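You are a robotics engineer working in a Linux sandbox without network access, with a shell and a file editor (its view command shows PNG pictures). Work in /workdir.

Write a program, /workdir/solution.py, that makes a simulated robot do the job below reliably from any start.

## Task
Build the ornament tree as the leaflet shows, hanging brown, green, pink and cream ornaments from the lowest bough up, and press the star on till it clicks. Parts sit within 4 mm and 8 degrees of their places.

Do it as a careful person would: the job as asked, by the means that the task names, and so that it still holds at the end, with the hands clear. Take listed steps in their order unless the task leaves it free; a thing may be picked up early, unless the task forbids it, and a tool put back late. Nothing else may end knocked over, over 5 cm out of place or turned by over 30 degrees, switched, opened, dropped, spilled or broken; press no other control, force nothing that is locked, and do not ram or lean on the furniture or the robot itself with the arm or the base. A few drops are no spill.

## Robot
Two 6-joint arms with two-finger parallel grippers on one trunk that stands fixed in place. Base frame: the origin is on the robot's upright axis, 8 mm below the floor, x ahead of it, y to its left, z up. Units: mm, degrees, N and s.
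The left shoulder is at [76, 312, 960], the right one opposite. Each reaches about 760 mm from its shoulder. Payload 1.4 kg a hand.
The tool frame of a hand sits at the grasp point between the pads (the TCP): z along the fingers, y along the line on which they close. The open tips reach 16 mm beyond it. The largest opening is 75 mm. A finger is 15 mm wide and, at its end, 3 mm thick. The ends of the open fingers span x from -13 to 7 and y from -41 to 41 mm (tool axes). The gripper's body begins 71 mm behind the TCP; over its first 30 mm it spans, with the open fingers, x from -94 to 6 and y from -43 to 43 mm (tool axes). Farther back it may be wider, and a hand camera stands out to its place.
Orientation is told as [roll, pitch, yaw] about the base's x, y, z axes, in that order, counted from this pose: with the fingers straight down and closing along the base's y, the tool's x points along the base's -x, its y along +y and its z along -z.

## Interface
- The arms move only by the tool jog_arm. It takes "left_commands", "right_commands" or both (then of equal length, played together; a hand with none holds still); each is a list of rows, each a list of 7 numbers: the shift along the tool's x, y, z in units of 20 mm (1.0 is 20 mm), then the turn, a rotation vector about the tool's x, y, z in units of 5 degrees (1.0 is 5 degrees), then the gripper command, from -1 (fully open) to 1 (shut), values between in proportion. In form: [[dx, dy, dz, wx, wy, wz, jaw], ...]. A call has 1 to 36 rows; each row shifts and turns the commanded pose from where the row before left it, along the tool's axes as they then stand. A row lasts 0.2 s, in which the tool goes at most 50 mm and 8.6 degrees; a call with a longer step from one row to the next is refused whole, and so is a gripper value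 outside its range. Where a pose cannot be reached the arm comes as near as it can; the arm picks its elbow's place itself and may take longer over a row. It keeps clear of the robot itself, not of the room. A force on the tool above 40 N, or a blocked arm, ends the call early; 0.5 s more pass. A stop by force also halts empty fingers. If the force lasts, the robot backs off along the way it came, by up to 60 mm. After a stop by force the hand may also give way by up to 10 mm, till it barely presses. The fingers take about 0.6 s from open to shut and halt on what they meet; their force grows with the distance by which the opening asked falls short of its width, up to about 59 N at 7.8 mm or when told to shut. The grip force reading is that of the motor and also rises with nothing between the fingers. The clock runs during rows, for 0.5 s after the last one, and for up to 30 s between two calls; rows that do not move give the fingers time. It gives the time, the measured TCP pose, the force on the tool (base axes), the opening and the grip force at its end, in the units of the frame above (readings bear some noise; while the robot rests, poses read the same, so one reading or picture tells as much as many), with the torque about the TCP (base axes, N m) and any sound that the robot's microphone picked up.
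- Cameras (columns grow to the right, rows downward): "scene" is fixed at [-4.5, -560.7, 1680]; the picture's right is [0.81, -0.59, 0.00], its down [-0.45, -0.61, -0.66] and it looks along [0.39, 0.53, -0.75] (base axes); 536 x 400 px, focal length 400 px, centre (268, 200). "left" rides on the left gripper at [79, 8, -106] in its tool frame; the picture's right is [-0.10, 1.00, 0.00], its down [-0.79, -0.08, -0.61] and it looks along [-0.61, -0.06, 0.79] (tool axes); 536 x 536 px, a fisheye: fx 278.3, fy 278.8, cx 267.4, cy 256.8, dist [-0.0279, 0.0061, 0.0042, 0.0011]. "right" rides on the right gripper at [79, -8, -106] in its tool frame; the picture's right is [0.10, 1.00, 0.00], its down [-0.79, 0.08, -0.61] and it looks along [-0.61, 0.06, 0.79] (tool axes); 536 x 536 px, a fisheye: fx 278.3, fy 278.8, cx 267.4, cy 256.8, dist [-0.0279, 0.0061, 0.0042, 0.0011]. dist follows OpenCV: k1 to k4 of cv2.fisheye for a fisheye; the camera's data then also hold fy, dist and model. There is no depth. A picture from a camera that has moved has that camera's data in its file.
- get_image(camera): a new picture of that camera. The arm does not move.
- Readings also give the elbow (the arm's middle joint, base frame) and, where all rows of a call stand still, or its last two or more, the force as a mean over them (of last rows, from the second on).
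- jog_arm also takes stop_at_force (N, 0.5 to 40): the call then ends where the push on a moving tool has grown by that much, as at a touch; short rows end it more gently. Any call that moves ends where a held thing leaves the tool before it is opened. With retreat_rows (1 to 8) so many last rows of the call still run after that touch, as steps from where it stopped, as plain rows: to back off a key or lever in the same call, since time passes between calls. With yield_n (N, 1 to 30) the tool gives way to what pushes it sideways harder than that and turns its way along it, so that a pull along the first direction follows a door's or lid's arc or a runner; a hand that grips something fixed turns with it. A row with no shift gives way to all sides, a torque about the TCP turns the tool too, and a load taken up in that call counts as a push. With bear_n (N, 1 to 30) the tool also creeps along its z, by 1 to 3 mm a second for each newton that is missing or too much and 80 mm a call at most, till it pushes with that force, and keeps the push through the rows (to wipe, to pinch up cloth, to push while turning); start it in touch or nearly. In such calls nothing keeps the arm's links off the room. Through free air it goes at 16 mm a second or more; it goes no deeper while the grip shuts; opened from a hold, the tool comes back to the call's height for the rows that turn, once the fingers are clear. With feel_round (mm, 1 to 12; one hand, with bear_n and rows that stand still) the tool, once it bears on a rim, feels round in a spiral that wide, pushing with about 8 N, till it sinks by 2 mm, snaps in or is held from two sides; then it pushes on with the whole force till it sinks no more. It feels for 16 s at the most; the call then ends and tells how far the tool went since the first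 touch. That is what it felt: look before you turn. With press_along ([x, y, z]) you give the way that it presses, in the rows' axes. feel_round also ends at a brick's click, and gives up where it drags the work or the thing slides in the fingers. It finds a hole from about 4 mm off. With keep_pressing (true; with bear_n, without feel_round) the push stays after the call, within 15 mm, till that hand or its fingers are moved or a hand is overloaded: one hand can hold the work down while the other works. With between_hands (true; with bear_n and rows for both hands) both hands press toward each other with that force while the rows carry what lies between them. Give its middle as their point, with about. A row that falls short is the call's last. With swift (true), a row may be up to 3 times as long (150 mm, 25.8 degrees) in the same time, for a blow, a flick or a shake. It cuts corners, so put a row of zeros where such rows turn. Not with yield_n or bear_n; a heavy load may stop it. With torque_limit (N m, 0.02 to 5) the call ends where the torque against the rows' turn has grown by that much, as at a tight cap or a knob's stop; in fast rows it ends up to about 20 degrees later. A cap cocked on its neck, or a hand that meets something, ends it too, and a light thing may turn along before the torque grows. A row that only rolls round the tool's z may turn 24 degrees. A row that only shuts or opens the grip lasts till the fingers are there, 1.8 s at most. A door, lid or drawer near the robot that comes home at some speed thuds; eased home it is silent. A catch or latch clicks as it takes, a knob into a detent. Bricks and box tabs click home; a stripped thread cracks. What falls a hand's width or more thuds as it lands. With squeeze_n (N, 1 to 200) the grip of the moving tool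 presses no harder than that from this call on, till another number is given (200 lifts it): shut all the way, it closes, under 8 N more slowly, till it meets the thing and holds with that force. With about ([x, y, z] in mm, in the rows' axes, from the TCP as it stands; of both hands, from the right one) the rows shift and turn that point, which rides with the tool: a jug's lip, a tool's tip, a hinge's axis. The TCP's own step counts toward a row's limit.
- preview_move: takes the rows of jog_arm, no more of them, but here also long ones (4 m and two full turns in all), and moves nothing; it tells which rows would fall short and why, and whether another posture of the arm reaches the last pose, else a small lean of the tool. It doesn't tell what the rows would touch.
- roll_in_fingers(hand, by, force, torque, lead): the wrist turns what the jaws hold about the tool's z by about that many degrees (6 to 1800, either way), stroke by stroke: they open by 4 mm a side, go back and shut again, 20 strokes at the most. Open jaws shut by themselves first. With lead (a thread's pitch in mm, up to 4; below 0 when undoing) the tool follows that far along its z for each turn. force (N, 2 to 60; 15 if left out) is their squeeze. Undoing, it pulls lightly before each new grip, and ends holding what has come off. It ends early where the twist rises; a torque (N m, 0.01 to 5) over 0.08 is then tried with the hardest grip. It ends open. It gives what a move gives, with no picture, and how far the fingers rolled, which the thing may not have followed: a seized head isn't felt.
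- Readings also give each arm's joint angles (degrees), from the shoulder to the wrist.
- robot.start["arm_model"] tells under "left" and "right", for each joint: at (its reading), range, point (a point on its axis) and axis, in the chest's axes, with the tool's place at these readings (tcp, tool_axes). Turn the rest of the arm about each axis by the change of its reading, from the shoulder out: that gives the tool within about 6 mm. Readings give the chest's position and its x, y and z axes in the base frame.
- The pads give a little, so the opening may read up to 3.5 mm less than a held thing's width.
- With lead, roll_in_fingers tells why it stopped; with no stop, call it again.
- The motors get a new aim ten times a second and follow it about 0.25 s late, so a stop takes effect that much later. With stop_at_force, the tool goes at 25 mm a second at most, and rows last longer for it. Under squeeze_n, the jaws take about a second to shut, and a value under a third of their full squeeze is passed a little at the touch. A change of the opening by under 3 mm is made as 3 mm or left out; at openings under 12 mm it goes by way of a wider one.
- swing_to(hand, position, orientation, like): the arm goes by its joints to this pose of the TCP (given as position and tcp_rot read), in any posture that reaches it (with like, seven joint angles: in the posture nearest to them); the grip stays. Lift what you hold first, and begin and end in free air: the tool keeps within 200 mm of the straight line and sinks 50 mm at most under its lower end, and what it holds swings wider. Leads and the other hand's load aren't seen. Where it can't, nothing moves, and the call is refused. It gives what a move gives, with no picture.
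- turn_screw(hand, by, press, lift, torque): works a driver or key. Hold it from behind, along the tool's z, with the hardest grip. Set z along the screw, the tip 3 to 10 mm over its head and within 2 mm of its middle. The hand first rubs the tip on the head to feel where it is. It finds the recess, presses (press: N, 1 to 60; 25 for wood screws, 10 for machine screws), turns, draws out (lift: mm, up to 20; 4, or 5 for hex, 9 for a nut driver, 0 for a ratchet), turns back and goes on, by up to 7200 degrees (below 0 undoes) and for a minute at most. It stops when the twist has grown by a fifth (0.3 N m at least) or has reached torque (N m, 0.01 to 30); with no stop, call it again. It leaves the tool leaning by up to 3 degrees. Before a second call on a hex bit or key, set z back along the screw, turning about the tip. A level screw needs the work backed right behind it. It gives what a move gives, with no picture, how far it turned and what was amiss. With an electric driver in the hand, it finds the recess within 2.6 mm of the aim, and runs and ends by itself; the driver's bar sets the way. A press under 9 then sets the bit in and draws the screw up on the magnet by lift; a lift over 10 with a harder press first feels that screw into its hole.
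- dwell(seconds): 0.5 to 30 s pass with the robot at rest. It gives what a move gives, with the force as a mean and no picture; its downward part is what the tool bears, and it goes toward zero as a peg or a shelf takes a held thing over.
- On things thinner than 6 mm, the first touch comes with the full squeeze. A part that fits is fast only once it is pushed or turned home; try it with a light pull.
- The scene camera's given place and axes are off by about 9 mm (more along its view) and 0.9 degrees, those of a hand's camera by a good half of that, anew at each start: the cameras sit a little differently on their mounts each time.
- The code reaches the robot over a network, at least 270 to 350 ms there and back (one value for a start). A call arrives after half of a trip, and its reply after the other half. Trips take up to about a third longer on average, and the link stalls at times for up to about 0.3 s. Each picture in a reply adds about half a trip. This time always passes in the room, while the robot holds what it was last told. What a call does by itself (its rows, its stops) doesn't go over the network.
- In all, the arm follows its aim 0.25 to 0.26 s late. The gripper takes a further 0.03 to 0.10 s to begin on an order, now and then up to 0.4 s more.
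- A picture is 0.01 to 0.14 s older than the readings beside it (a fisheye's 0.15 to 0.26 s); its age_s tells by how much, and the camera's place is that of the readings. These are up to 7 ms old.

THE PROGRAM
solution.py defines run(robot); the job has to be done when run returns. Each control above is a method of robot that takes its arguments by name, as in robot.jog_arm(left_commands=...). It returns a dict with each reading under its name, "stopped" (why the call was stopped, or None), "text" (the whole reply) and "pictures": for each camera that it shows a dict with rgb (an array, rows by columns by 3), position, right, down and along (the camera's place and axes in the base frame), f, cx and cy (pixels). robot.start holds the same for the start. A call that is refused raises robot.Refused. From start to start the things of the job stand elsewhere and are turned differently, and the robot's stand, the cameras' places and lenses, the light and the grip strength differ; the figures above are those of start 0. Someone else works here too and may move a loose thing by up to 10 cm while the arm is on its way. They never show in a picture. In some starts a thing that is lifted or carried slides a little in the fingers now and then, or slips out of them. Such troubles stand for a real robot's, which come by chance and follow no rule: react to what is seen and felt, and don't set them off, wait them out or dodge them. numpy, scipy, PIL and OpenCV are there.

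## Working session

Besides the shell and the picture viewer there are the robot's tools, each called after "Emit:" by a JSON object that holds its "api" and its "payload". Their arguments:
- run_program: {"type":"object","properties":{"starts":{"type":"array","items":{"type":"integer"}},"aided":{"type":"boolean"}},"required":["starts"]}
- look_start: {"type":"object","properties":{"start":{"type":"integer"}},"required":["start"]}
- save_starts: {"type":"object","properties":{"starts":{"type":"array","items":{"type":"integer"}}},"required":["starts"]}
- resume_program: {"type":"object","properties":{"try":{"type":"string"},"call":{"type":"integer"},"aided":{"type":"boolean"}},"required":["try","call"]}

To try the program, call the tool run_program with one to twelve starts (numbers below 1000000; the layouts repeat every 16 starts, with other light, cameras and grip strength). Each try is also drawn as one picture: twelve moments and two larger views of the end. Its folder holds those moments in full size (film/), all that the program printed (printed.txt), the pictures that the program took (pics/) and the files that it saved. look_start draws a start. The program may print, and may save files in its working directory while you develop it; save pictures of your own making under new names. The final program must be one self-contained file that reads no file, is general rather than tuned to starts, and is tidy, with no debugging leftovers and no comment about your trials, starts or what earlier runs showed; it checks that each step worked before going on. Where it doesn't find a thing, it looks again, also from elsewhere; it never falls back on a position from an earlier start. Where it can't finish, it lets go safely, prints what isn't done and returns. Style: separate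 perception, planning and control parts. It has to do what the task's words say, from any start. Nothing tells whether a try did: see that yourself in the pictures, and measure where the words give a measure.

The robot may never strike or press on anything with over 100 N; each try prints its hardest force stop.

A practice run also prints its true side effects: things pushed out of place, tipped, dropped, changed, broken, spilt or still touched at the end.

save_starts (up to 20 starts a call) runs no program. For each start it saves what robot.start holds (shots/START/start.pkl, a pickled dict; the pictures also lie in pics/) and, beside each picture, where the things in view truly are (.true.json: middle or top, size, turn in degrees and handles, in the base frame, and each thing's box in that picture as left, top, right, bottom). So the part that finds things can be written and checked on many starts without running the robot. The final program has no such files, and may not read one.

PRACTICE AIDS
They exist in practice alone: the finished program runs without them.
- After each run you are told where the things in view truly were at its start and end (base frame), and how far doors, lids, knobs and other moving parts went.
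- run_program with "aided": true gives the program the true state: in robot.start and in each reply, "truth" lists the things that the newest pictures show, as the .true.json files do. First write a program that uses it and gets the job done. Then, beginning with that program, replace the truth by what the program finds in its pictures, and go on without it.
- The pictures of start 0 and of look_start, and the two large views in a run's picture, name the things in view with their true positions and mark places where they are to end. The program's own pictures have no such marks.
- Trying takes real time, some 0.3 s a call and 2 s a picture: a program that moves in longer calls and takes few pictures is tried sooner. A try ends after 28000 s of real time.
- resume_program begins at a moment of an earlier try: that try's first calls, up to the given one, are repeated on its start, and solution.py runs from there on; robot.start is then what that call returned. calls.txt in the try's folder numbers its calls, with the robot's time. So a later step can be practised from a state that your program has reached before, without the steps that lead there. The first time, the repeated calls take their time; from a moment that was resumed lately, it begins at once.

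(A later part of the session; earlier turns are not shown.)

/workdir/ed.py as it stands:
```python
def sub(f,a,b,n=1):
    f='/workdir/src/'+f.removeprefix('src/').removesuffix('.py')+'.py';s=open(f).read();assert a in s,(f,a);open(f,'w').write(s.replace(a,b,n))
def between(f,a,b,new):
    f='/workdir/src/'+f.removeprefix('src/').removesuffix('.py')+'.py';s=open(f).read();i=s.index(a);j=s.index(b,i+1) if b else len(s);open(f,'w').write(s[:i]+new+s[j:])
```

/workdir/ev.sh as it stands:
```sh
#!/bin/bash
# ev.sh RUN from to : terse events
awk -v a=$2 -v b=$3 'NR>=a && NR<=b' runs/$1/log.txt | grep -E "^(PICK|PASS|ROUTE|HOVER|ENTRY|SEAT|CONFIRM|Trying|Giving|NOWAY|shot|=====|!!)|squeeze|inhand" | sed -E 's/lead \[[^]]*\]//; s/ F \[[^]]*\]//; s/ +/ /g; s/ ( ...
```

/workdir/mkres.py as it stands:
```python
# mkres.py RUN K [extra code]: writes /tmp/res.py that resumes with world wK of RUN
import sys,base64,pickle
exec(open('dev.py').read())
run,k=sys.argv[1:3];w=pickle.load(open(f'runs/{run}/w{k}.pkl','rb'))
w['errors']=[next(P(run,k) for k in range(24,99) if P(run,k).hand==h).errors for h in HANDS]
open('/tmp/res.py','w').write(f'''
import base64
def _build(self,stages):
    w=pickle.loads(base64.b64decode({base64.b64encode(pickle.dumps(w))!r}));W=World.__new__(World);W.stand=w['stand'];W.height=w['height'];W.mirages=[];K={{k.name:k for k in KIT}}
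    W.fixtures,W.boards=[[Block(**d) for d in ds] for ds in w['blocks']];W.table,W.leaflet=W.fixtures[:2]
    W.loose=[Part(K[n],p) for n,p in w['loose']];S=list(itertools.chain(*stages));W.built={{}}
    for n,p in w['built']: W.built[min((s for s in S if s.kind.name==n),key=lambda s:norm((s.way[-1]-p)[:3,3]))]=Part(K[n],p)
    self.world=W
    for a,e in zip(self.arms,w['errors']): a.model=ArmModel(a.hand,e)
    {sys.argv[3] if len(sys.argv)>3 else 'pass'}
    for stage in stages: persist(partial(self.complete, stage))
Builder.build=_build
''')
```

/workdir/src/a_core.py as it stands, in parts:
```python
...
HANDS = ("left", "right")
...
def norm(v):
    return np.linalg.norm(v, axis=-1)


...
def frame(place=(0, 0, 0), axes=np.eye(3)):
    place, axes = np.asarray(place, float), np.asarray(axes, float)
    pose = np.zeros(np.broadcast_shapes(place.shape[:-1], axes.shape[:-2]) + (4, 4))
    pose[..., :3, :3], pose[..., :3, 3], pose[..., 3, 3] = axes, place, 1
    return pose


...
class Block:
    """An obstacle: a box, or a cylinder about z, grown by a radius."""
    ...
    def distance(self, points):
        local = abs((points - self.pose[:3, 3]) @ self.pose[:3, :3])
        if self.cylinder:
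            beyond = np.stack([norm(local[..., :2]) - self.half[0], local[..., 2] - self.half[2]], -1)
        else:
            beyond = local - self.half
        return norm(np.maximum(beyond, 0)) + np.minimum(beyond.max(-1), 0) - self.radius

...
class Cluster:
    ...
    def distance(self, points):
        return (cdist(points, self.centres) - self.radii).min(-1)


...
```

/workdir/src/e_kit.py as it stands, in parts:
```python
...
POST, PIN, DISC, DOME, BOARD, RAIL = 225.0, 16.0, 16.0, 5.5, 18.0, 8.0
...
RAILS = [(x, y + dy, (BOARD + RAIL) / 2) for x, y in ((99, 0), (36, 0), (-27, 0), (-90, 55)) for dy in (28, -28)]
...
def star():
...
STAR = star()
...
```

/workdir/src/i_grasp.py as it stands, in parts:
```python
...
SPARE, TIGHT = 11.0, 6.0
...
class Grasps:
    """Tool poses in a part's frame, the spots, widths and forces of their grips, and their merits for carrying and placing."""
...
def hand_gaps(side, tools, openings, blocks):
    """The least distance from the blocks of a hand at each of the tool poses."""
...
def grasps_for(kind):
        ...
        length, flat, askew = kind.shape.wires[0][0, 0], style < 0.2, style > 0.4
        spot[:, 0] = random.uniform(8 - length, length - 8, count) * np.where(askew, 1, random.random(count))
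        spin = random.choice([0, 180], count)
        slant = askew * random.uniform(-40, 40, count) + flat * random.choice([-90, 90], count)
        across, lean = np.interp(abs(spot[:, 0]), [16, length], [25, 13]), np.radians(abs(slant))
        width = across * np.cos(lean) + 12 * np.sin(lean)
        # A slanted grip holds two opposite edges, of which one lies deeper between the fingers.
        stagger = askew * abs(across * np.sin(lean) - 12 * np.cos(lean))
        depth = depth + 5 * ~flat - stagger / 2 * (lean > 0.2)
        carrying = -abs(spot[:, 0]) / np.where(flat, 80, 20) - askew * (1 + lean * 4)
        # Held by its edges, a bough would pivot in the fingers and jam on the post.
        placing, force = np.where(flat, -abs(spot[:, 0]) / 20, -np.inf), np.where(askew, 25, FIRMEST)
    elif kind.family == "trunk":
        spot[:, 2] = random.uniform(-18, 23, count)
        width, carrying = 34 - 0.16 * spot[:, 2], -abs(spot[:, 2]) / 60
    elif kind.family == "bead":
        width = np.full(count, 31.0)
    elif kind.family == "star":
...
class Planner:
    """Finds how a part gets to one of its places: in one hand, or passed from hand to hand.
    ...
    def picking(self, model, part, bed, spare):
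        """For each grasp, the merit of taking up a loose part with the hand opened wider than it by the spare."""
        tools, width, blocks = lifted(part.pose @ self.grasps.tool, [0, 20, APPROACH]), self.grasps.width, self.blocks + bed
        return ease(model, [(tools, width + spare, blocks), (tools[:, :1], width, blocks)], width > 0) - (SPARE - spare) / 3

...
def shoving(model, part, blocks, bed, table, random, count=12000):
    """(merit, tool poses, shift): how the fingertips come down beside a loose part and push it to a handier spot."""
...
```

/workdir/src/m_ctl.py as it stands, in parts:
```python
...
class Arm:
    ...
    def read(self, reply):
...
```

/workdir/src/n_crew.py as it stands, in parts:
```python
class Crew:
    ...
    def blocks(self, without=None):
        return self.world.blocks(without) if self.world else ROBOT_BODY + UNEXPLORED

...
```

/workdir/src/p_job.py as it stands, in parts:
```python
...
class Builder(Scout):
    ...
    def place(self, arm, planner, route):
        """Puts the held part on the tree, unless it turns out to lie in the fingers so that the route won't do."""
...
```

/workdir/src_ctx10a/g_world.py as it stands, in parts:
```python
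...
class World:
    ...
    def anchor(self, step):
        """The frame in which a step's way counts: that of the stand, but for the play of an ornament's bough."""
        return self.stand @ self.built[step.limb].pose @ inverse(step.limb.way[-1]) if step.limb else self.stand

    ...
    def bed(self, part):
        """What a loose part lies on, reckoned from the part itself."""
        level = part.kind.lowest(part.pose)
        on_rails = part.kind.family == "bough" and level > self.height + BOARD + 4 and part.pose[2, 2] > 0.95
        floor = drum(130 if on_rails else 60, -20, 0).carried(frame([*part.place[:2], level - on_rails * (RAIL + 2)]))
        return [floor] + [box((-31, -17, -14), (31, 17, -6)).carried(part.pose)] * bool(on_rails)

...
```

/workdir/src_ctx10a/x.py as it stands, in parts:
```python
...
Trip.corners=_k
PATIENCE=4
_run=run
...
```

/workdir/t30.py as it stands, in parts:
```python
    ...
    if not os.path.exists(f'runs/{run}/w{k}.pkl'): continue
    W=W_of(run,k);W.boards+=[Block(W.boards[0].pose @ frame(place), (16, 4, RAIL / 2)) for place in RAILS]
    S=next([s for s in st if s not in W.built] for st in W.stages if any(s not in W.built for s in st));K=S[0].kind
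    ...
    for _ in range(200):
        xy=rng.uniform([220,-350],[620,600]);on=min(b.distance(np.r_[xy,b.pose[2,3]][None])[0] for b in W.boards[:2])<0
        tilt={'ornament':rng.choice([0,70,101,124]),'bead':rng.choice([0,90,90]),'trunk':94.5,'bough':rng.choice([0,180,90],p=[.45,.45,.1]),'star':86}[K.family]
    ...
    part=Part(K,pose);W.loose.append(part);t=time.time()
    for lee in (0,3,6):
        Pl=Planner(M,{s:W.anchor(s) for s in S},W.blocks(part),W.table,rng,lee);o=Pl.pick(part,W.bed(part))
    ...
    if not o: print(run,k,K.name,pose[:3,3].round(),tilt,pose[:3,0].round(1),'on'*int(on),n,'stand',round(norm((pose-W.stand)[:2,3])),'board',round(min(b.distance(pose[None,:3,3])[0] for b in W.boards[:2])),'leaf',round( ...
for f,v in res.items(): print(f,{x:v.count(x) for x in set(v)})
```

```bash
cd /workdir && cat > /tmp/e.py <<'E'
from ed import *
f='i_grasp'
between(f,'''    clear = hand_gaps(1, tool, width + 6''','''

def lifted''','''    if kind is STAR:
        # Fingers that graze a point as they close on the tube twist the star.
        grazing = (style == 0) & (hand_gaps(1, tool, width, kind.blocks[1:]) < 1.8)
        carrying, placing = carrying - grazing, np.where(grazing, -np.inf, placing)
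    grasps = Grasps(tool, spot, width, force, carrying - (depth / 16) ** 2, placing)
    return grasps[hand_gaps(1, tool, width + 6, kind.blocks) > 0]
''')
E
PYTHONPATH=. python3 /tmp/e.py; python3 - <<'E'
s=open('/workdir/t30.py').read()
s=s.replace(";W.boards+=[Block(W.boards[0].pose @ frame(place), (16, 4, RAIL / 2)) for place in RAILS]",";W.boards+=[Block(W.boards[0].pose @ frame(place), (16, 4, RAIL / 2)) for place in RAILS]*(run<'024')").replace("[220,-350],[620,600]","[200,-400],[720,650]")
i=s.index("    for lee in (0,3,6):");j=s.index("for f,v in res")
s=s[:i]+'''    p0=pose;sh=0
    for _ in range(4):
        n=sum((Planner(M,{s:W.anchor(s) for s in S},W.blocks(part),W.table,rng,0).picking(m,part,W.bed(part),TIGHT)>-99).sum() for m in M)
        if n>3: break
        m,way,shift=max((shoving(m,part,W.blocks(part),W.bed(part),W.table,rng) for m in M),key=lambda x:x[0])
        if m==-np.inf: break
        part.pose=frame(shift)@part.pose;sh+=1
    res.setdefault(K.family,[]).append(('ok' if n else 'no')+str(sh))
    if not n: print(run,k,K.name,pose[:3,3].round(),sh,part.place.round(),tilt,'on'*int(on),'reach',round(min(norm((pose-m.base)[:2,3]) for m in M)),'stand',round(norm((pose-W.stand)[:2,3])),'board',round(min(b.distance(pose[None,:3,3])[0] for b in W.boards[:2])),'leaf',round(W.leaflet.distance(pose[None,:3,3])[0]),round(time.time()-t),flush=True)
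'''+s[j:]
open('/workdir/t43.py','w').write(s)
E
(timeout 500 python3 t43.py 1 "bo st" 300 > /tmp/a.txt 2>&1 &); timeout 500 python3 t43.py 2 "or be" 300; sleep 10; cat /tmp/a.txt
```

```text
023_start30 4 bead [ 248. -204.  757.] 0 [ 248. -204.  757.] 90  reach 213 stand 418 board 15 leaf 506 0
023_start34 8 bead [634. 225. 751.] 0 [634. 225. 751.] 0  reach 584 stand 186 board 122 leaf 16 1
020_start16 8 bead [ 439. -358.  761.] 0 [ 439. -358.  761.] 90  reach 392 stand 575 board 144 leaf 707 0
023_start26 6 green ball [756. 174. 769.] 0 [756. 174. 769.] 0  reach 715 stand 296 board 210 leaf 30 1
020_start16 8 bead [684. 619. 761.] 0 [684. 619. 761.] 90  reach 695 stand 491 board 177 leaf 64 0
023_start30 10 pink drop [778.  56. 777.] 0 [778.  56. 777.] 124  reach 755 stand 428 board 265 leaf 185 0
020_start17 8 bead [756. 512. 762.] 0 [756. 512. 762.] 0  reach 729 stand 581 board 116 leaf 97 0
023_start30 15 cream drop [275. 181. 763.] 0 [275. 181. 763.] 101  reach 242 stand 100 board 136 leaf 306 2
020_start22 11 pink drop [644. 310. 762.] 0 [644. 310. 762.] 101  reach 592 stand 333 board 210 leaf 43 1
023_start29 10 pink drop [759.  38. 759.] 0 [759.  38. 759.] 0  reach 748 stand 379 board 158 leaf 208 0
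020_start20 2 brown ball [656. 364. 760.] 0 [656. 364. 760.] 0  reach 594 stand 284 board 262 leaf 81 1
020_start20 3 brown ball [568. 704. 760.] 0 [568. 704. 760.] 101  reach 646 stand 405 board 138 leaf 61 1
020_start22 14 cream drop [643. 544. 771.] 0 [643. 544. 771.] 124  reach 637 stand 469 board 192 leaf 92 1
023_start34 11 pink drop [748. 585. 755.] 0 [748. 585. 755.] 0  reach 751 stand 410 board 236 leaf 145 1
020_start20 3 brown ball [614. 319. 760.] 0 [614. 319. 760.] 0  reach 549 stand 245 board 220 leaf 39 1
023_start30 4 bead [783. 370. 757.] 0 [783. 370. 757.] 90  reach 724 stand 447 board 243 leaf 148 0
020_start21 8 bead [701. 253. 762.] 1 [745. 255. 762.] 90  reach 640 stand 318 board 163 leaf 53 1
023_start60 4 bead [755. -34. 755.] 0 [755. -34. 755.] 90  reach 741 stand 250 board 133 leaf 261 0
023_start26 12 bead [607.  81. 763.] 2 [648. 154. 763.] 90  reach 595 stand 189 board 58 leaf 149 3
020_start22 7 green ball [628. 547. 763.] 0 [628. 547. 763.] 0  reach 625 stand 457 board 177 leaf 85 1
023_start29 14 cream drop [687. 494. 759.] 0 [687. 494. 759.] 70  reach 657 stand 433 board 147 leaf 24 1
020_start22 15 cream drop [670. 118. 772.] 0 [670. 118. 772.] 124  reach 645 stand 352 board 224 leaf 22 1
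020_start22 15 cream drop [702. 150. 772.] 0 [702. 150. 772.] 124  reach 667 stand 378 board 266 leaf 49 1
020_start20 12 bead [503. 449. 754.] 2 [499. 341. 754.] 90  reach 463 stand 165 board 108 leaf 20 2
020_start20 7 green ball [670. 681. 760.] 0 [670. 681. 760.] 70  reach 716 stand 447 board 228 leaf 144 1
020_start21 11 pink drop [ 192. -292.  768.] 0 [ 192. -292.  768.] 101  reach 136 stand 467 board 50 leaf 706 1
023_start60 15 cream drop [ 595. -426.  760.] 0 [ 595. -426.  760.] 101  reach 546 stand 558 board 146 leaf 665 1
023_start26 8 bead [714. 146. 763.] 0 [714. 146. 763.] 90  reach 678 stand 259 board 160 leaf 48 0
020_start17 6 green ball [669. -41. 766.] 0 [669. -41. 766.] 70  reach 661 stand 108 board 158 leaf 38 2
023_start26 3 brown ball [704. 125. 769.] 1 [734. 140. 769.] 70  reach 675 stand 257 board 138 leaf 70 1
020_start21 3 brown ball [699. 312. 768.] 0 [699. 312. 768.] 101  reach 636 stand 343 board 147 leaf 46 1
020_start16 4 bead [730. 638. 761.] 0 [730. 638. 761.] 90  reach 745 stand 532 board 226 leaf 105 0
023_start34 7 green ball [643. 387. 755.] 0 [643. 387. 755.] 70  reach 596 stand 208 board 146 leaf 23 1
020_start16 8 bead [649. 338. 763.] 0 [649. 338. 763.] 0  reach 582 stand 275 board 143 leaf 20 0
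020_start20 3 brown ball [590. 386. 771.] 0 [590. 386. 771.] 124  reach 532 stand 222 board 204 leaf 24 1
020_start21 8 bead [ 777. -116.  762.] 4 [ 782. -255.  762.] 90  reach 744 stand 434 board 248 leaf 403 1
023_start30 12 bead [737. 448. 757.] 0 [737. 448. 757.] 90  reach 691 stand 440 board 208 leaf 104 0
020_start17 8 bead [720. 166. 760.] 2 [659.  40. 760.] 90  reach 675 stand 256 board 48 leaf 15 2
020_start16 12 bead [292. 371. 761.] 0 [292. 371. 761.] 90  reach 236 stand 187 board 16 leaf 309 1
020_start22 14 cream drop [642. 689. 763.] 1 [686. 698. 763.] 70  reach 703 stand 583 board 202 leaf 159 1
020_start20 12 bead [ 352. -304.  754.] 0 [ 352. -304.  754.] 90  reach 297 stand 655 board 129 leaf 620 0
020_start23 4 bead [ 775. -132.  743.] 0 [ 775. -132.  743.] 90  reach 735 stand 372 board 162 leaf 262 0
020_start20 6 green ball [774. 296. 760.] 0 [774. 296. 760.] 70  reach 709 stand 409 board 269 leaf 174 1
020_start20 8 bead [673. 379. 756.] 0 [673. 379. 756.] 0  reach 613 stand 306 board 265 leaf 101 1
020_start23 12 bead [790.  19. 743.] 0 [790.  19. 743.] 90  reach 782 stand 291 board 171 leaf 153 0
023_start26 10 pink drop [554. -60. 788.] 0 [554. -60. 788.] 70 on reach 540 stand 276 board 23 leaf 297 2
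020_start16 7 green ball [472. 147. 767.] 0 [472. 147. 767.] 70  reach 430 stand 101 board 70 leaf 226 3
020_start22 2 brown ball [656. 186. 763.] 0 [656. 186. 763.] 101  reach 615 stand 325 board 247 leaf 24 1
023_start60 10 pink drop [513. 168. 774.] 0 [513. 168. 774.] 124  reach 477 stand 69 board 178 leaf 204 3
020_start20 10 pink drop [606. 563. 760.] 0 [606. 563. 760.] 70  reach 602 stand 319 board 134 leaf 71 1
020_start19 14 cream drop [729. 102. 756.] 4 [730. 438. 756.] 70  reach 701 stand 304 board 69 leaf 19 3
023_start26 2 brown ball [543. 139. 769.] 0 [543. 139. 769.] 101  reach 516 stand 104 board 117 leaf 171 2
020_start22 14 cream drop [603. 399. 776.] 0 [603. 399. 776.] 124  reach 558 stand 341 board 162 leaf 22 1
020_start20 14 cream drop [321. 265. 760.] 0 [321. 265. 760.] 0  reach 258 stand 99 board 167 leaf 229 2
020_start21 6 green ball [713. 621. 768.] 0 [713. 621. 768.] 70  reach 725 stand 584 board 127 leaf 65 1
023_start60 14 cream drop [777. -28. 761.] 0 [777. -28. 761.] 70  reach 763 stand 261 board 155 leaf 256 0
023_start30 14 cream drop [431. 164. 777.] 0 [431. 164. 777.] 124  reach 393 stand 70 board 153 leaf 153 3
023_start26 7 green ball [632.   9. 769.] 0 [632.   9. 769.] 0  reach 641 stand 256 board 22 leaf 199 1
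020_start17 3 brown ball [ 748. -133.  766.] 0 [ 748. -133.  766.] 101  reach 708 stand 213 board 137 leaf 109 1
020_start17 8 bead [708. 109. 762.] 1 [689.  74. 762.] 0  reach 677 stand 207 board 55 leaf 17 1
020_start20 6 green ball [574. 490. 760.] 0 [574. 490. 760.] 0  reach 544 stand 248 board 119 leaf 32 1
020_start20 4 bead [658. 697. 756.] 0 [658. 697. 756.] 0  reach 714 stand 447 board 221 leaf 137 0
020_start17 7 green ball [665.  41. 766.] 0 [665.  41. 766.] 101  reach 659 stand 130 board 95 leaf 45 1
020_start22 12 bead [197. 324. 757.] 0 [197. 324. 757.] 90  reach 145 stand 185 board 32 leaf 353 1
020_start23 8 bead [631. 182. 743.] 0 [631. 182. 743.] 90  reach 582 stand 119 board 191 leaf 15 1
020_start20 12 bead [703. 376. 754.] 0 [703. 376. 754.] 90  reach 643 stand 334 board 290 leaf 127 0
020_start23 8 bead [635. -51. 743.] 0 [635. -51. 743.] 90  reach 627 stand 225 board 17 leaf 165 1
023_start26 12 bead [313. -81. 763.] 0 [313. -81. 763.] 90  reach 326 stand 323 board 18 leaf 479 0
023_start60 7 green ball [691.  81. 761.] 0 [691.  81. 761.] 0  reach 673 stand 133 board 112 leaf 149 1
020_start20 12 bead [619. 502. 754.] 0 [619. 502. 754.] 90  reach 590 stand 291 board 155 leaf 75 1
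020_start20 3 brown ball [572. 532. 760.] 0 [572. 532. 760.] 101  reach 558 stand 271 board 101 leaf 37 1
020_start17 15 cream drop [ 674. -125.  776.] 0 [ 674. -125.  776.] 124  reach 638 stand 150 board 85 leaf 107 1
020_start17 6 green ball [651.  14. 766.] 0 [651.  14. 766.] 70  reach 658 stand 103 board 122 leaf 53 1
020_start22 3 brown ball [742. 365. 763.] 0 [742. 365. 763.] 70  reach 692 stand 445 board 302 leaf 137 1
020_start17 10 pink drop [ 621. -165.  778.] 0 [ 621. -165.  778.] 124  reach 577 stand 149 board 30 leaf 165 2
020_start20 2 brown ball [545. 598. 760.] 0 [545. 598. 760.] 101  reach 565 stand 301 board 83 leaf 24 1
023_start30 12 bead [669. 340. 759.] 0 [669. 340. 759.] 0  reach 609 stand 327 board 131 leaf 50 0
020_start23 10 pink drop [726. 570. 763.] 2 [724. 664. 763.] 124  reach 719 stand 477 board 140 leaf 31 2
020_start16 15 cream drop [790. 569. 767.] 0 [790. 569. 767.] 101  reach 771 stand 527 board 274 leaf 151 1
020_start22 15 cream drop [678. 541. 763.] 0 [678. 541. 763.] 0  reach 669 stand 491 board 227 leaf 125 1
020_start20 4 bead [544. 544. 754.] 0 [544. 544. 754.] 90  reach 538 stand 257 board 72 leaf 18 1
023_start34 7 green ball [677. 246. 755.] 0 [677. 246. 755.] 0  reach 625 stand 220 board 165 leaf 28 1
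023_start34 10 pink drop [658. 626. 755.] 0 [658. 626. 755.] 0  reach 688 stand 390 board 149 leaf 76 1
ornament {'no1': 2, 'ok0': 372, 'ok1': 15, 'ok2': 4, 'no4': 1, 'no2': 1, 'no0': 48}
bead {'no1': 2, 'ok0': 99, 'ok2': 7, 'ok1': 23, 'no4': 1, 'no2': 3, 'ok4': 1, 'no0': 25}
020_start21 1 longest bough [ 620. -195.  752.] 4 [ 580. -267.  752.] 0  reach 573 stand 379 board 109 leaf 464 8
020_start21 9 short bough [672. -18. 752.] 4 [654. -50. 752.] 0  reach 677 stand 293 board 132 leaf 289 7
023_start34 9 short bough [707. 461. 739.] 0 [707. 461. 739.] 0  reach 673 stand 300 board 187 leaf 97 1
020_start20 16 star [609. 585. 751.] 0 [609. 585. 751.] 86  reach 615 stand 337 board 141 leaf 81 1
023_start30 1 longest bough [616. 105. 748.] 4 [665. 114. 748.] 180  reach 586 stand 264 board 129 leaf 74 8
023_start30 5 long bough [662. 432. 748.] 0 [662. 432. 748.] 180  reach 615 stand 373 board 132 leaf 45 1
023_start30 13 shortest bough [664. 174. 748.] 0 [664. 174. 748.] 180  reach 615 stand 292 board 211 leaf 59 1
023_start34 9 short bough [714. 256. 739.] 0 [714. 256. 739.] 0  reach 661 stand 255 board 199 leaf 68 1
020_start17 1 longest bough [651. 522. 750.] 4 [594. 515. 750.] 0  reach 632 stand 570 board 94 leaf 165 8
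020_start21 5 long bough [ 674. -235.  752.] 4 [ 595. -277.  752.] 0  reach 621 stand 443 board 170 leaf 505 7
020_start23 9 short bough [ 656. -389.  735.] 0 [ 656. -389.  735.] 180  reach 603 stand 546 board 122 leaf 500 1
023_start60 9 short bough [ 695. -381.  746.] 4 [ 661. -348.  746.] 180  reach 636 stand 526 board 124 leaf 609 5
020_start16 13 shortest bough [671. 589. 751.] 0 [671. 589. 751.] 0  reach 670 stand 460 board 160 leaf 57 1
023_start29 13 shortest bough [694. -81. 743.] 4 [671.  79. 743.] 0  reach 671 stand 384 board 92 leaf 326 4
023_start29 13 shortest bough [ 697. -319.  743.] 4 [ 554. -358.  743.] 0  reach 637 stand 569 board 118 leaf 563 5
023_start60 9 short bough [686.  -0. 746.] 0 [686.  -0. 746.] 180  reach 690 stand 175 board 64 leaf 230 2
023_start26 9 short bough [672. 156. 755.] 0 [672. 156. 755.] 180  reach 635 stand 216 board 146 leaf 50 1
020_start19 13 shortest bough [679. -49. 740.] 4 [ 531. -102.  740.] 0  reach 666 stand 240 board 166 leaf 58 10
020_start17 1 longest bough [ 700. -295.  750.] 4 [ 619. -433.  750.] 0  reach 639 stand 291 board 103 leaf 271 8
023_start29 13 shortest bough [708. 626. 744.] 0 [708. 626. 744.] 180  reach 726 stand 551 board 192 leaf 89 1
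020_start17 1 longest bough [ 636. -409.  750.] 4 [ 624. -414.  750.] 0  reach 585 stand 377 board 80 leaf 393 9
020_start22 13 shortest bough [678. 161. 747.] 0 [678. 161. 747.] 0  reach 641 stand 349 board 250 leaf 44 1
020_start22 1 longest bough [666.  -5. 748.] 4 [ 652. -280.  748.] 180  reach 669 stand 398 board 189 leaf 134 7
023_start29 1 longest bough [636. 145. 743.] 4 [624. 145. 743.] 0  reach 597 stand 240 board 157 leaf 135 8
020_start16 5 long bough [605. 239. 751.] 4 [584. 234. 751.] 0  reach 540 stand 203 board 132 leaf 91 8
020_start22 1 longest bough [624. 491. 748.] 0 [624. 491. 748.] 180  reach 601 stand 411 board 177 leaf 76 2
023_start34 13 shortest bough [622. 155. 740.] 4 [684. 149. 740.] 180  reach 586 stand 209 board 67 leaf 84 6
023_start30 16 star [215. 183. 754.] 0 [215. 183. 754.] 86  reach 191 stand 157 board 142 leaf 366 2
020_start22 9 short bough [395. 102. 747.] 0 [395. 102. 747.] 0  reach 398 stand 115 board 85 leaf 222 3
020_start22 16 star [722. 587. 754.] 0 [722. 587. 754.] 86  reach 726 stand 555 board 268 leaf 176 1
020_start16 5 long bough [722.  78. 753.] 0 [722.  78. 753.] 180  reach 690 stand 350 board 101 leaf 269 1
020_start20 5 long bough [669. 254. 744.] 2 [710. 317. 744.] 0  reach 605 stand 313 board 172 leaf 98 5
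bough {'no0': 13, 'ok2': 4, 'ok3': 3, 'ok1': 10, 'no2': 1, 'ok4': 3, 'no4': 15, 'ok0': 79}
star {'no0': 3, 'ok0': 31}
```

```bash
cd /workdir && cat > /tmp/e.py <<'E'
from ed import *
f='i_grasp'
sub(f,'''        depth = depth + 5 * ~flat - stagger / 2 * (lean > 0.2)
''','''        # Fingertips that lean along the bough reach down with a corner.
        corner = 6 * abs(np.sin(np.radians(approach))) * (random.random(count) < 0.5)
        depth = depth + (5 + corner) * ~flat - stagger / 2 * (lean > 0.2)
''')
E
PYTHONPATH=. python3 /tmp/e.py; (timeout 500 python3 t43.py 1 "bo" 200 > /tmp/a.txt 2>&1 &); timeout 500 python3 t43.py 2 "bo" 200 > /tmp/b.txt; sleep 12; cat /tmp/a.txt /tmp/b.txt | awk '{for(i=1;i<=NF;i++) if($i=="leaf" && $(i+1)<120) next; print}'
```

```text
023_start26 13 shortest bough [684.   3. 754.] 0 [684.   3. 754.] 0  reach 685 stand 299 board 73 leaf 191 1
023_start34 1 longest bough [722. 566. 745.] 0 [722. 566. 745.] 90  reach 720 stand 387 board 209 leaf 125 1
020_start20 9 short bough [727. 586. 744.] 0 [727. 586. 744.] 0  reach 722 stand 427 board 257 leaf 185 1
020_start21 1 longest bough [611. -60. 752.] 4 [646. -20. 752.] 0  reach 604 stand 269 board 74 leaf 328 8
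023_start30 1 longest bough [ 606. -197.  753.] 4 [ 627. -148.  753.] 90  reach 557 stand 461 board 58 leaf 374 9
023_start26 13 shortest bough [ 659. -202.  754.] 4 [ 702. -174.  754.] 0  reach 598 stand 450 board 42 leaf 398 5
023_start30 9 short bough [302. 276. 748.] 0 [302. 276. 748.] 180  reach 241 stand 106 board 46 leaf 283 3
020_start16 9 short bough [665. 124. 758.] 4 [787. 179. 758.] 90  reach 621 stand 280 board 55 leaf 210 6
020_start22 1 longest bough [719. 661. 748.] 0 [719. 661. 748.] 180  reach 755 stand 600 board 268 leaf 199 1
020_start17 13 shortest bough [479.  29. 752.] 0 [479.  29. 752.] 180  reach 501 stand 96 board 155 leaf 221 4
020_start17 5 long bough [ 657. -152.  750.] 4 [ 765. -337.  750.] 0  reach 614 stand 149 board 51 leaf 137 7
020_start23 5 long bough [637. -54. 733.] 0 [637. -54. 733.] 0  reach 627 stand 227 board 19 leaf 168 3
020_start22 13 shortest bough [663. 650. 748.] 0 [663. 650. 748.] 180  reach 701 stand 561 board 212 leaf 153 1
020_start17 9 short bough [ 715. -171.  752.] 4 [ 790. -347.  752.] 180  reach 668 stand 208 board 92 leaf 147 4
bough {'no4': 8, 'ok0': 105, 'ok2': 4, 'no0': 12, 'ok1': 8, 'ok4': 1}
023_start30 9 short bough [ 706. -254.  748.] 4 [ 648. -240.  748.] 180  reach 650 stand 561 board 152 leaf 440 6
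020_start20 1 longest bough [674. 619. 745.] 0 [674. 619. 745.] 180  reach 688 stand 402 board 212 leaf 144 2
020_start23 1 longest bough [ 682. -145.  735.] 1 [ 710. -121.  735.] 180  reach 642 stand 328 board 71 leaf 259 3
020_start17 5 long bough [ 689. -241.  752.] 0 [ 689. -241.  752.] 180  reach 631 stand 239 board 75 leaf 218 2
023_start60 13 shortest bough [710.   4. 745.] 0 [710.   4. 745.] 0  reach 714 stand 186 board 89 leaf 224 1
020_start20 9 short bough [718. 349. 745.] 0 [718. 349. 745.] 180  reach 655 stand 348 board 279 leaf 139 1
020_start20 1 longest bough [697. 503. 744.] 0 [697. 503. 744.] 0  reach 664 stand 356 board 229 leaf 146 2
020_start21 9 short bough [558. 130. 752.] 2 [527. 110. 752.] 0  reach 523 stand 144 board 164 leaf 152 8
020_start17 13 shortest bough [422. 361. 750.] 0 [422. 361. 750.] 0  reach 368 stand 414 board 12 leaf 340 2
023_start26 1 longest bough [710. -24. 754.] 0 [710. -24. 754.] 0  reach 697 stand 338 board 98 leaf 218 1
023_start34 13 shortest bough [371. 359. 739.] 2 [435. 377. 739.] 0  reach 323 stand 114 board 90 leaf 221 7
020_start23 9 short bough [640. 646. 733.] 4 [527. 688. 733.] 0  reach 676 stand 520 board 58 leaf 125 4
020_start20 1 longest bough [681. -36. 744.] 1 [708. -14. 744.] 0  reach 679 stand 494 board 89 leaf 342 3
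bough {'ok2': 2, 'no0': 11, 'no4': 3, 'no3': 2, 'ok0': 111, 'ok1': 10, 'ok3': 2, 'no2': 2, 'no1': 3}
```

```bash
cd /workdir && sed -i 's/^PATIENCE=4/PATIENCE=7/' src/x.py && timeout 400 python3 t24.py 2>&1 | tail -3 && python3 mkres.py 024_start50 13 "W.loose=[p for p in W.loose if p.kind.name!='shortest bough']" && ./mk.sh 3000 src/[a-z]_*.py src/x.py /tmp/res.py
```

```text
   rivals [0.83 0.81 0.83] [  0.9  -1.1  16.    0.    0.  113.5]
{'star': 0, 'bead': 0, 'longest bough': 0, 'long bough': 0, 'short bough': 0, 'shortest bough': 0, 'trunk': 0, 'cream drop': 0, 'pink drop': 0, 'green ball': 0, 'brown ball': 0}
-16.173323782629815
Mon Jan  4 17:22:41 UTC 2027
```

Emit:
{"api": "resume_program", "payload": {"try": "024_start50", "call": 725}}

```text
start 50: the program crashed; ended at 2187 s after 0 calls; force stops 0; side effects: none; picture: runs/025_start50/film.png
truly, at the start (base frame, mm): ornament tree stand middle [466.0, 286.0, 873.0], turned 3.0 degrees; turned trunk middle [317.0, -88.0, 795.0], turned -60.0 degrees; longest fir bough middle [475.0, 590.0, 778.0], turned -86.0 degrees; little brown paper ball middle [321.0, 57.0, 801.0], turned -84.0 degrees; little brown paper ball middle [329.0, -22.0, 801.0], turned -84.0 degrees; trunk bead middle [414.0, -109.0, 780.0], turned -84.0 degrees; long fir bough middle [412.0, 586.0, 778.0], turned -86.0 degrees; little green paper ball middle [368.0, -231.0, 763.0], turned -135.0 degrees; little green paper ball middle [399.0, -58.0, 801.0], turned -168.0 degrees; trunk bead middle [479.0, -103.0, 780.0], turned -84.0 degrees; short fir bough middle [349.0, 581.0, 778.0], turned -86.0 degrees; little pink paper drop middle [468.0, 72.0, 801.0], turned -84.0 degrees; little pink paper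 drop middle [476.0, -7.0, 801.0], turned -84.0 degrees; trunk bead middle [544.0, -96.0, 780.0], turned -84.0 degrees; shortest fir bough middle [282.0, 632.0, 778.0], turned -86.0 degrees; little cream paper drop middle [542.0, 80.0, 801.0], turned -84.0 degrees
truly, at the end (base frame, mm): ornament tree stand middle [496.0, 237.0, 873.0], turned 3.0 degrees; turned trunk middle [496.0, 237.0, 799.0], turned 2.0 degrees; longest fir bough middle [496.0, 237.0, 839.0], turned -86.0 degrees; little brown paper ball middle [489.0, 347.0, 802.0], turned -87.0 degrees; little brown paper ball middle [505.0, 127.0, 802.0], turned -85.0 degrees; trunk bead middle [496.0, 237.0, 955.0], turned -87.0 degrees; long fir bough middle [496.0, 237.0, 886.0], turned -177.0 degrees; little green paper ball middle [588.0, 241.0, 849.0], turned 6.0 degrees; little green paper ball middle [404.0, 231.0, 849.0], turned 6.0 degrees; trunk bead middle [496.0, 237.0, 908.0], turned -88.0 degrees; short fir bough middle [496.0, 237.0, 933.0], turned -87.0 degrees; little pink paper drop middle [493.0, 309.0, 896.0], turned -85.0 degrees; little pink paper drop middle [499.0, 165.0, 896.0], turned -96.0 degrees; trunk bead middle [496.0, 237.0, 861.0], turned 95.0 degrees; shortest fir bough middle [681.0, -88.0, 752.0], turned 143.0 degrees; little cream paper drop middle [542.0, 80.0, 801.0], turned -84.0 degrees
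RuntimeError: crash, see log.txt
```

```bash
cd /workdir; tail -5 runs/025_start50/log.txt; python3 - <<'E'
s=open('/workdir/mkres.py').read()
s=s.replace("Builder.build=_build\n","""Builder.build=_build
_run2=run
def run(robot):
    robot.start.update(robot.dwell(seconds=1))
    robot.start['pictures']={{h:robot.get_image(camera=h)['pictures'][h] for h in HANDS}}
    _run2(robot)
""")
open('/workdir/mkres.py','w').write(s)
E
python3 mkres.py 024_start50 13 "W.loose=[p for p in W.loose if p.kind.name!='shortest bough']" && ./mk.sh 3000 src/[a-z]_*.py src/x.py /tmp/res.py
```

```text
  File "solution.py", line 2008, in __init__
    self.mount = inverse(stated_tool(robot.start, hand)) @ stated_camera(robot.start["pictures"][hand])
                                                                         ~~~~~~~~~~~~~~~~~~~~~~~^^^^^^
KeyError: 'left'

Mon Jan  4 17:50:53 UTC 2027
```

Emit:
{"api": "resume_program", "payload": {"try": "024_start50", "call": 725}}

```text
start 50: the program ran to its end; ended at 2939 s after 274 calls; force stops 0; side effects: none; picture: runs/026_start50/film.png
truly, at the start (base frame, mm): ornament tree stand middle [466.0, 286.0, 873.0], turned 3.0 degrees; turned trunk middle [317.0, -88.0, 795.0], turned -60.0 degrees; longest fir bough middle [475.0, 590.0, 778.0], turned -86.0 degrees; little brown paper ball middle [321.0, 57.0, 801.0], turned -84.0 degrees; little brown paper ball middle [329.0, -22.0, 801.0], turned -84.0 degrees; trunk bead middle [414.0, -109.0, 780.0], turned -84.0 degrees; long fir bough middle [412.0, 586.0, 778.0], turned -86.0 degrees; little green paper ball middle [368.0, -231.0, 763.0], turned -135.0 degrees; little green paper ball middle [399.0, -58.0, 801.0], turned -168.0 degrees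; trunk bead middle [479.0, -103.0, 780.0], turned -84.0 degrees; short fir bough middle [349.0, 581.0, 778.0], turned -86.0 degrees; little pink paper drop middle [468.0, 72.0, 801.0], turned -84.0 degrees; little pink paper drop middle [476.0, -7.0, 801.0], turned -84.0 degrees; trunk bead middle [544.0, -96.0, 780.0], turned -84.0 degrees; shortest fir bough middle [282.0, 632.0, 778.0], turned -86.0 degrees; little cream paper drop middle [542.0, 80.0, 801.0], turned -84.0 degrees
truly, at the end (base frame, mm): ornament tree stand middle [496.0, 237.0, 873.0], turned 2.0 degrees; turned trunk middle [496.0, 237.0, 799.0], turned 2.0 degrees; longest fir bough middle [496.0, 237.0, 839.0], turned -86.0 degrees; little brown paper ball middle [490.0, 346.0, 802.0], turned -87.0 degrees; little brown paper ball middle [505.0, 127.0, 802.0], turned -86.0 degrees; trunk bead middle [496.0, 237.0, 955.0], turned -87.0 degrees; long fir bough middle [496.0, 237.0, 886.0], turned -178.0 degrees; little green paper ball middle [588.0, 240.0, 849.0], turned 3.0 degrees; little green paper ball middle [405.0, 232.0, 849.0], turned 6.0 degrees; trunk bead middle [496.0, 237.0, 908.0], turned -89.0 degrees; short fir bough middle [496.0, 237.0, 933.0], turned -88.0 degrees; little pink paper drop middle [494.0, 309.0, 896.0], turned -86.0 degrees; little pink paper drop middle [498.0, 165.0, 896.0], turned -95.0 degrees; trunk bead middle [496.0, 237.0, 861.0], turned 94.0 degrees; shortest fir bough middle [496.0, 237.0, 980.0], turned 3.0 degrees; little cream paper drop middle [443.0, 233.0, 943.0], turned 9.0 degrees
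```

```bash
cd /workdir; grep -n -E "^(Trying|Giving|Not done|The tree|The hands|NOWAY|!!|SHOVE|PECK|ENTRY|PICK)" runs/026_start50/log.txt | cut -c1-150; grep -A12 SHOVE runs/026_start50/log.txt | cut -c1-150 | head -50
```

```text
34:Trying again: found no way to take the shortest bough from where it lay.
40:SHOVE -5.269893068973557 [ 7.03 42.18  0.  ]
47:Trying again: found no way to take the shortest bough from where it lay.
54:SHOVE -5.862839513123637 [-22.71 -54.52   0.  ]
63:Trying again: found no way to take the shortest bough from where it lay.
69:SHOVE -4.468196310991378 [-31.24 -98.12   0.  ]
75:Trying again: found no way to take the shortest bough from where it lay.
81:PICK -1 -13.4 0 11.0 [25.] [-11.   0.  11.] [0. 1. 0.] [ 0.64  0.   -0.77]
129:ENTRY [ 0.4 -0.1 -2.1 -2.1 -2.2 -0.4]
130:Trying again: the shortest bough did not go onto the post.
150:ENTRY [ 0.2  0.1 -2.8 -1.3 -2.  -0.1]
151:Trying again: the shortest bough did not go onto the post.
172:ENTRY [ 0.2 -0.3 -4.8 -0.2 -1.2 -0. ]
191:PICK 1 -2.4 0 11.0 [44.] [ 2. -0.  6.] [-0.02 -1.    0.  ] [-0.31  0.   -0.95]
243:PICK 1 -5.5 3 11.0 [44.] [-2.  4.  5.] [-0.91 -0.41 -0.07] [ 0.32 -0.58 -0.75]
292:PICK 1 -4.5 0 11.0 [20.] [  5.  10. -41.] [-0.89  0.45  0.  ] [-0.43 -0.85  0.32]
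348:ENTRY [  0.8  -0.2 -14.2  -0.2   0.3  -0.3]
353:!!2908 r n3  [ 490.8  226.8 1031.4] lead [ -2.1  -0.3 -22.4  -3.4   4.    0.8] F [0. 1. 5.] w 9.0 heard: snap
369:The tree is complete.
SHOVE -5.269893068973557 [ 7.03 42.18  0.  ]
  2336 r n1  [609.7 -85.2 801.9] lead [-1.7  1.  -0.7 -0.  -0.1 -0.1] F [-1. -1. -1.] w 11.8 
  2340 r n17  [ 656.8 -114.7  805.2] lead [ 0.8 -0.2  2.3  0.  -0.3 -0.2] F [ 4.  0. -2.] w 11.8 
  2342 r n6  [ 658.9 -117.2  765.1] lead [ 1.2  1.3  0.5  0.1 -0.4 -0. ] F [-2. -0.  1.] w 11.8 
  2343 r n1  [ 659.5 -116.5  764.2] lead [ 1.   1.6  0.   0.1 -0.  -0. ] F [ 0. -0.  1.] w 11.8 
  2346 r n10 {'stop_at_force': 20} [668.4 -69.9 765. ] lead [-0.   0.8 -1.3  0.   0.3 -0.2] F [-4.  0.  2.] w 11.8 
  2348 r n6  [669.6 -70.  808.5] lead [ 0.   1.3  1.9  0.1 -0.4 -0. ] F [ 6.  0. -3.] w 11.8 
Trying again: found no way to take the shortest bough from where it lay.
===== shortest bough 2241.7 29 17:52:53
   trip 3 0 top 980.0 
  2354 r n28  [661.5   2.3 852.7] lead [-0.5  1.3 -1.6 -0.   0.1  0.3] F [-1. -2.  1.] w 11.8 
  2358 r n13  [640.  -57.5 835.4] lead [-1.4  1.2 -1.6  0.2  0.1  0.2] F [-0.  0. -1.] w 11.8 
shot 2 examine 0.85 fir0.79 wire0.94 hole0.85
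--
SHOVE -5.862839513123637 [-22.71 -54.52   0.  ]
  2364 r n1  [640.  -57.6 835.2] lead [-1.4  1.3 -1.4  0.2  0.1  0.2] F [-2. -0.  0.] w 11.8 
   trip 3 0 top 914.0 
  2372 r n36  [695.4 -23.1 808.4] lead [ 0.4  0.6 -0.4 -0.1 -0.2 -0.1] F [ 0. -1.  1.] w 11.8 
  2374 r n6  [697.5 -22.  765. ] lead [ 0.2 -1.2 -1.1 -0.2 -0.4 -0.1] F [ 1.  2. -0.] w 11.8 
  2375 r n1  [699.  -23.4 764.9] lead [-1.3 -1.  -1.7 -0.4  0.5 -0.1] F [ 4.  3. -0.] w 11.8 
  2376 r n1  [698.1 -23.4 765.2] lead [-1.6 -1.2 -2.5 -0.4  0.7 -0. ] F [ 6.  4. -3.] w 11.8 
  2380 r n17 {'stop_at_force': 20} [667.6 -98.4 767. ] lead [-2.6 -0.7 -4.5 -0.8  1.1  0.2] F [ 2.  0. -0.] w 11.8 
  2382 r n6  [665.3 -99.6 809.8] lead [ 0.8  0.2  0.7 -0.1  0.  -0.1] F [ 4.  2. -2.] w 11.8 
Trying again: found no way to take the shortest bough from where it lay.
===== shortest bough 2241.7 34 17:53:15
  2385 r n9  [ 703.  -183.5  845. ] lead [ 0.4 -0.5 -1.1 -0.3  0.1  0. ] F [-3.  0.  0.] w 11.8 
  2390 r n17  [ 654.2 -144.1  829.4] lead [ 0.3  1.5  1.2 -0.2 -0.3  0.3] F [ 0. -0. -2.] w 11.8 
--
SHOVE -4.468196310991378 [-31.24 -98.12   0.  ]
  2396 r n1  [ 654.3 -144.1  829.4] lead [ 0.2  1.5  1.2 -0.2 -0.3  0.3] F [ 0.  0. -1.] w 11.8 
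  2398 r n6  [668.8 -99.8 810.9] lead [ 0.9 -0.4 -1.4 -0.2 -0.1  0. ] F [1. 0. 0.] w 11.8 
  2400 r n6  [ 669.2 -102.3  763.6] lead [ 1.2  0.3 -1.7 -0.2  0.  -0.1] F [-5. -1.  1.] w 11.8 
  2406 r n24 {'stop_at_force': 20} [ 636.8 -213.2  766.6] lead [-2.3 -1.9 -4.9 -0.6  0.7 -0.3] F [2. 1. 0.] w 11.8 
  2408 r n6  [ 638.2 -213.   810.3] lead [-0.5 -0.6 -0.1 -0.1 -0.1 -0.1] F [-1.  0. -2.] w 11.8 
Trying again: found no way to take the shortest bough from where it lay.
===== shortest bough 2241.7 38 17:53:33
  2411 r n13  [ 626.5 -179.1  810.1] lead [-0.7  0.2 -1.5 -0.2  0.   0.1] F [-4. -2.  0.] w 11.8 
  2415 r n13  [ 614.5 -247.   820.6] lead [ 0.9  0.2  0.6  0.5 -0.1  0.1] F [ 4. -1. -0.] w 11.8 
shot 4 examine 0.91 fir0.89 wire0.94 hole0.74
   rivals [0.47 0.23 0.25 0.37 0.87 0.25 0.65 0.34] [-6.7  0.5 -2.1 -0.2  0.6  2.9]
PICK -1 -13.4 0 11.0 [25.] [-11.   0.  11.] [0. 1. 0.] [ 0.64  0.   -0.77]
```

```bash
cd /workdir && awk 'NR>=92 && NR<=178' runs/026_start50/log.txt | grep -v -E "rivals|limb|^shot" | cut -c1-140
```

```text
  2440 l n1  [ 214.3  424.8 1104.5] lead [-0.3  2.4 -0.5  0.2  0.2 -0.2] F [-0. -0. -1.] w 29.8 
  2448 l n35  [385.8 -21.6 926.5] lead [-1.3 -0.9 -2.2  0.4  0.  -0.4] F [-2.  2. -0.] w 29.8 
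   inhand [ 0.1 -0.2 -0.9 -1.4  2.5  0.4] discord [ 1.9 -0.1 -1.5]
   trip 3 0 top 973.0 
  2458 l n34  [427.8  -7.8 921.9] lead [-1.1  0.2 -1.6 -0.3  0.3 -0.1] F [ 1. -0.  1.] w 29.8 
   inhand [ 0.8  0.1  1.3  0.6 -2.6  0. ] discord [-4.1 -0.4  2.4]
  2462 l n7  [455.8 -40.6 905.4] lead [ 0.9  0.3 -0.9  0.1  0.2 -0. ] F [ 1. -0.  1.] w 29.8 
  2463 l n1  [458.9 -40.3 906.2] lead [-0.8  0.2 -1.1  0.   0.4 -0. ] F [-1.  1.  0.] w 29.8 
  2464 l n1 {'squeeze_n': 200.0} [458.6 -40.9 907.3] lead [-0.5  0.7 -2.2  0.3  0.6  0.2] F [-2.  0.  1.] w 11.2 
  2465 r n1  [451.3 -85.3 892.8] lead [ 0.1  0.7 -0.2 -0.1 -0.1  0. ] F [-0.  1. -1.] w 35.8 
  2469 r n14  [ 424.8 -183.6  919. ] lead [ 0.6  0.6  0.6 -0.2 -0.1  0.3] F [ 2.  0. -2.] w 35.8 
ROUTE left 0.0
  2474 r n24  [ 226.2 -426.  1102.8] lead [-0.3  1.4 -1.6 -0.1  0.1 -0.1] F [ 1. -1.  1.] w 35.8 
   trip 3 0 top 1023.0 load
  2480 l n26  [ 454.5  232.  1018.3] lead [ 0.   0.9 -1.1  0.   0.1 -0.3] F [ 2. -1. -1.] w 11.2 
  2487 r n27  [ 499.3  202.6 1104.7] lead [-2.6  2.5 -1.6 -0.1 -0.2  0.3] F [1. 0. 0.] w 35.8 
   inhand [ 2.1  0.3 -1.7 -0.3 -0.2 -0.9] discord [ 0.8  0.2 -0.3]
HOVER [ 1.1  2.9  1.5  0.6 -0.1 -1.2]
  2492 l n2  [ 455.6  236.2 1019.1] lead [ 0.  -0.4 -0.5 -0.1 -0.  -0. ] F [0. 0. 0.] w 10.9 
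   inhand [-0.  -0.  -0.1  0.1  0.   0.1] discord [ 0.   0.  -0.3]
HOVER [-0.1 -1.1  0.2 -0.3 -0.1  0.3]
  2497 l n2  [ 456.7  234.7 1011.2] lead [-1.2  0.1 -0.4 -0.2  0.1 -0.1] F [ 0.  1. -2.] w 10.9 
  2499 l n7  [457.5 236.8 989.7] lead [-1.2  0.4 -3.   0.2  0.2 -0.1] F [-0. -1.  3.] w 10.9 
  2504 l n17  [455.9 234.8 987.1] lead [-1.4  0.3 -9.8  2.3  3.1  0.4] F [-1.  0.  4.] w 10.9 
   inhand [-0.  -0.   0.1 -0.1 -0.1 -0.2] discord [ 0.  -0.5 -0.8]
ENTRY [ 0.4 -0.1 -2.1 -2.1 -2.2 -0.4]
Trying again: the shortest bough did not go onto the post.
  2510 l n11  [ 455.   235.1 1018.9] lead [-0.6  0.1  0.1  0.1  0.4 -0.1] F [-0.  1. -1.] w 10.9 
  2513 r n8  [ 450.1  223.4 1110.8] lead [-0.9 -0.1 -0.4 -0.   0.1 -0.2] F [-2. -2. -1.] w 35.8 
   inhand [-0.1 -0.   0.2 -0.2  0.2 -0.2] discord [ 0.8 -2.4 -1.2]
HOVER [-0.2 -2.1  1.   0.7  0.3 -0.1]
  2519 l n2  [ 454.3  233.4 1020.8] lead [-0.2 -0.3 -0.8 -0.  -0.  -0.1] F [0. 0. 0.] w 11.2 
   inhand [ 0. -0. -0.  0.  0.  0.] discord [-0.   0.1 -0.2]
HOVER [ 0.4 -0.2 -1.1 -0.2 -0.3  0. ]
  2524 l n3  [ 455.   233.2 1012.4] lead [-0.4 -0.3 -1.6 -0.1 -0.1 -0.1] F [0. 0. 1.] w 11.2 
  2526 l n7  [456.1 235.  988.6] lead [ 0.6  0.4 -3.1  0.3  0.  -0.3] F [-1.  1.  2.] w 11.2 
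  2530 l n14  [455.1 232.5 986.9] lead [ -0.7   0.4 -10.6   2.2   2.8   0. ] F [2. 2. 4.] w 11.2 
   inhand [ 0.  -0.   0.1  0.2  0.   0.3] discord [ 0.2 -0.3 -1.3]
ENTRY [ 0.2  0.1 -2.8 -1.3 -2.  -0.1]
Trying again: the shortest bough did not go onto the post.
  2536 l n11  [ 454.2  232.7 1018.2] lead [ 0.2  0.2 -0.1 -0.1 -0.4  0.1] F [ 1. -1. -2.] w 11.2 
   trip 3 0 top 1111.0 
  2544 r n34  [ 505.1  220.2 1105.9] lead [ 0.6  1.2  0.4  0.2  0.  -0. ] F [3. 3. 2.] w 35.8 
   inhand [ 0.3  0.  -0.3  0.3 -0.3  0.3] discord [ 1.  -0.4 -0.9]
HOVER [ 1.   1.6  2.  -0.8 -0.3  0.1]
  2550 l n2  [ 454.9  235.  1019.8] lead [ 0.4 -0.5  0.1 -0.1 -0.1 -0. ] F [ 0. -1. -1.] w 11.2 
   inhand [-0.  -0.   0.  -0.1  0.  -0.1] discord [-0.1  1.1  0. ]
HOVER [0.1 0.5 0.  0.1 0.2 0. ]
  2555 l n2  [ 455.7  235.2 1011.9] lead [-0.3 -0.2  0.  -0.2 -0.2 -0.1] F [-1.  1.  1.] w 11.2 
  2557 l n7  [457.8 237.2 990. ] lead [-0.4  0.9 -2.9  0.6  0.5  0.1] F [-2. -1.  2.] w 11.2 
  2561 l n14  [455.5 234.3 985.5] lead [-0.9  1.1 -7.3  1.3  1.9  0.1] F [1. 1. 3.] w 11.2 
   inhand [ 0.  -0.  -0.   0.5 -0.1  0.6] discord [ 0.2 -1.  -0.8]
ENTRY [ 0.2 -0.3 -4.8 -0.2 -1.2 -0. ]
  2566 l n1  [454.9 234.9 981.1] lead [-0.4  0.5 -2.8  0.7  0.7  0.2] F [-0. -1. -0.] w 19.2 
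  2568 l n2 {'squeeze_n': 5, 'stop_at_force': 12} [455.7 234.6 980.7] lead [-0.5 -0.5  0.2 -0.1 -0.3 -0.1] F [-1.  0.  2.] w 19.2 
SEAT [ 0.2  0.3  3.9 -0.1  0.1 -0. ]
  2569 l n1  [455.7 234.3 981.3] lead [-0.5 -0.2 -0.4  0.1  0.  -0.1] F [-0. -1.  2.] w 23.0 
  2572 l n10  [399.6 183.8 978. ] lead [ 0.5 -0.3  2.9 -0.9 -0.7  0.1] F [ 1. -1. -1.] w 23.0 
  2578 r n24  [ 226.2 -424.1 1103.3] lead [-0.4 -0.1 -2.1 -0.1  0.1  0. ] F [ 3. -1.  2.] w 35.8 
```

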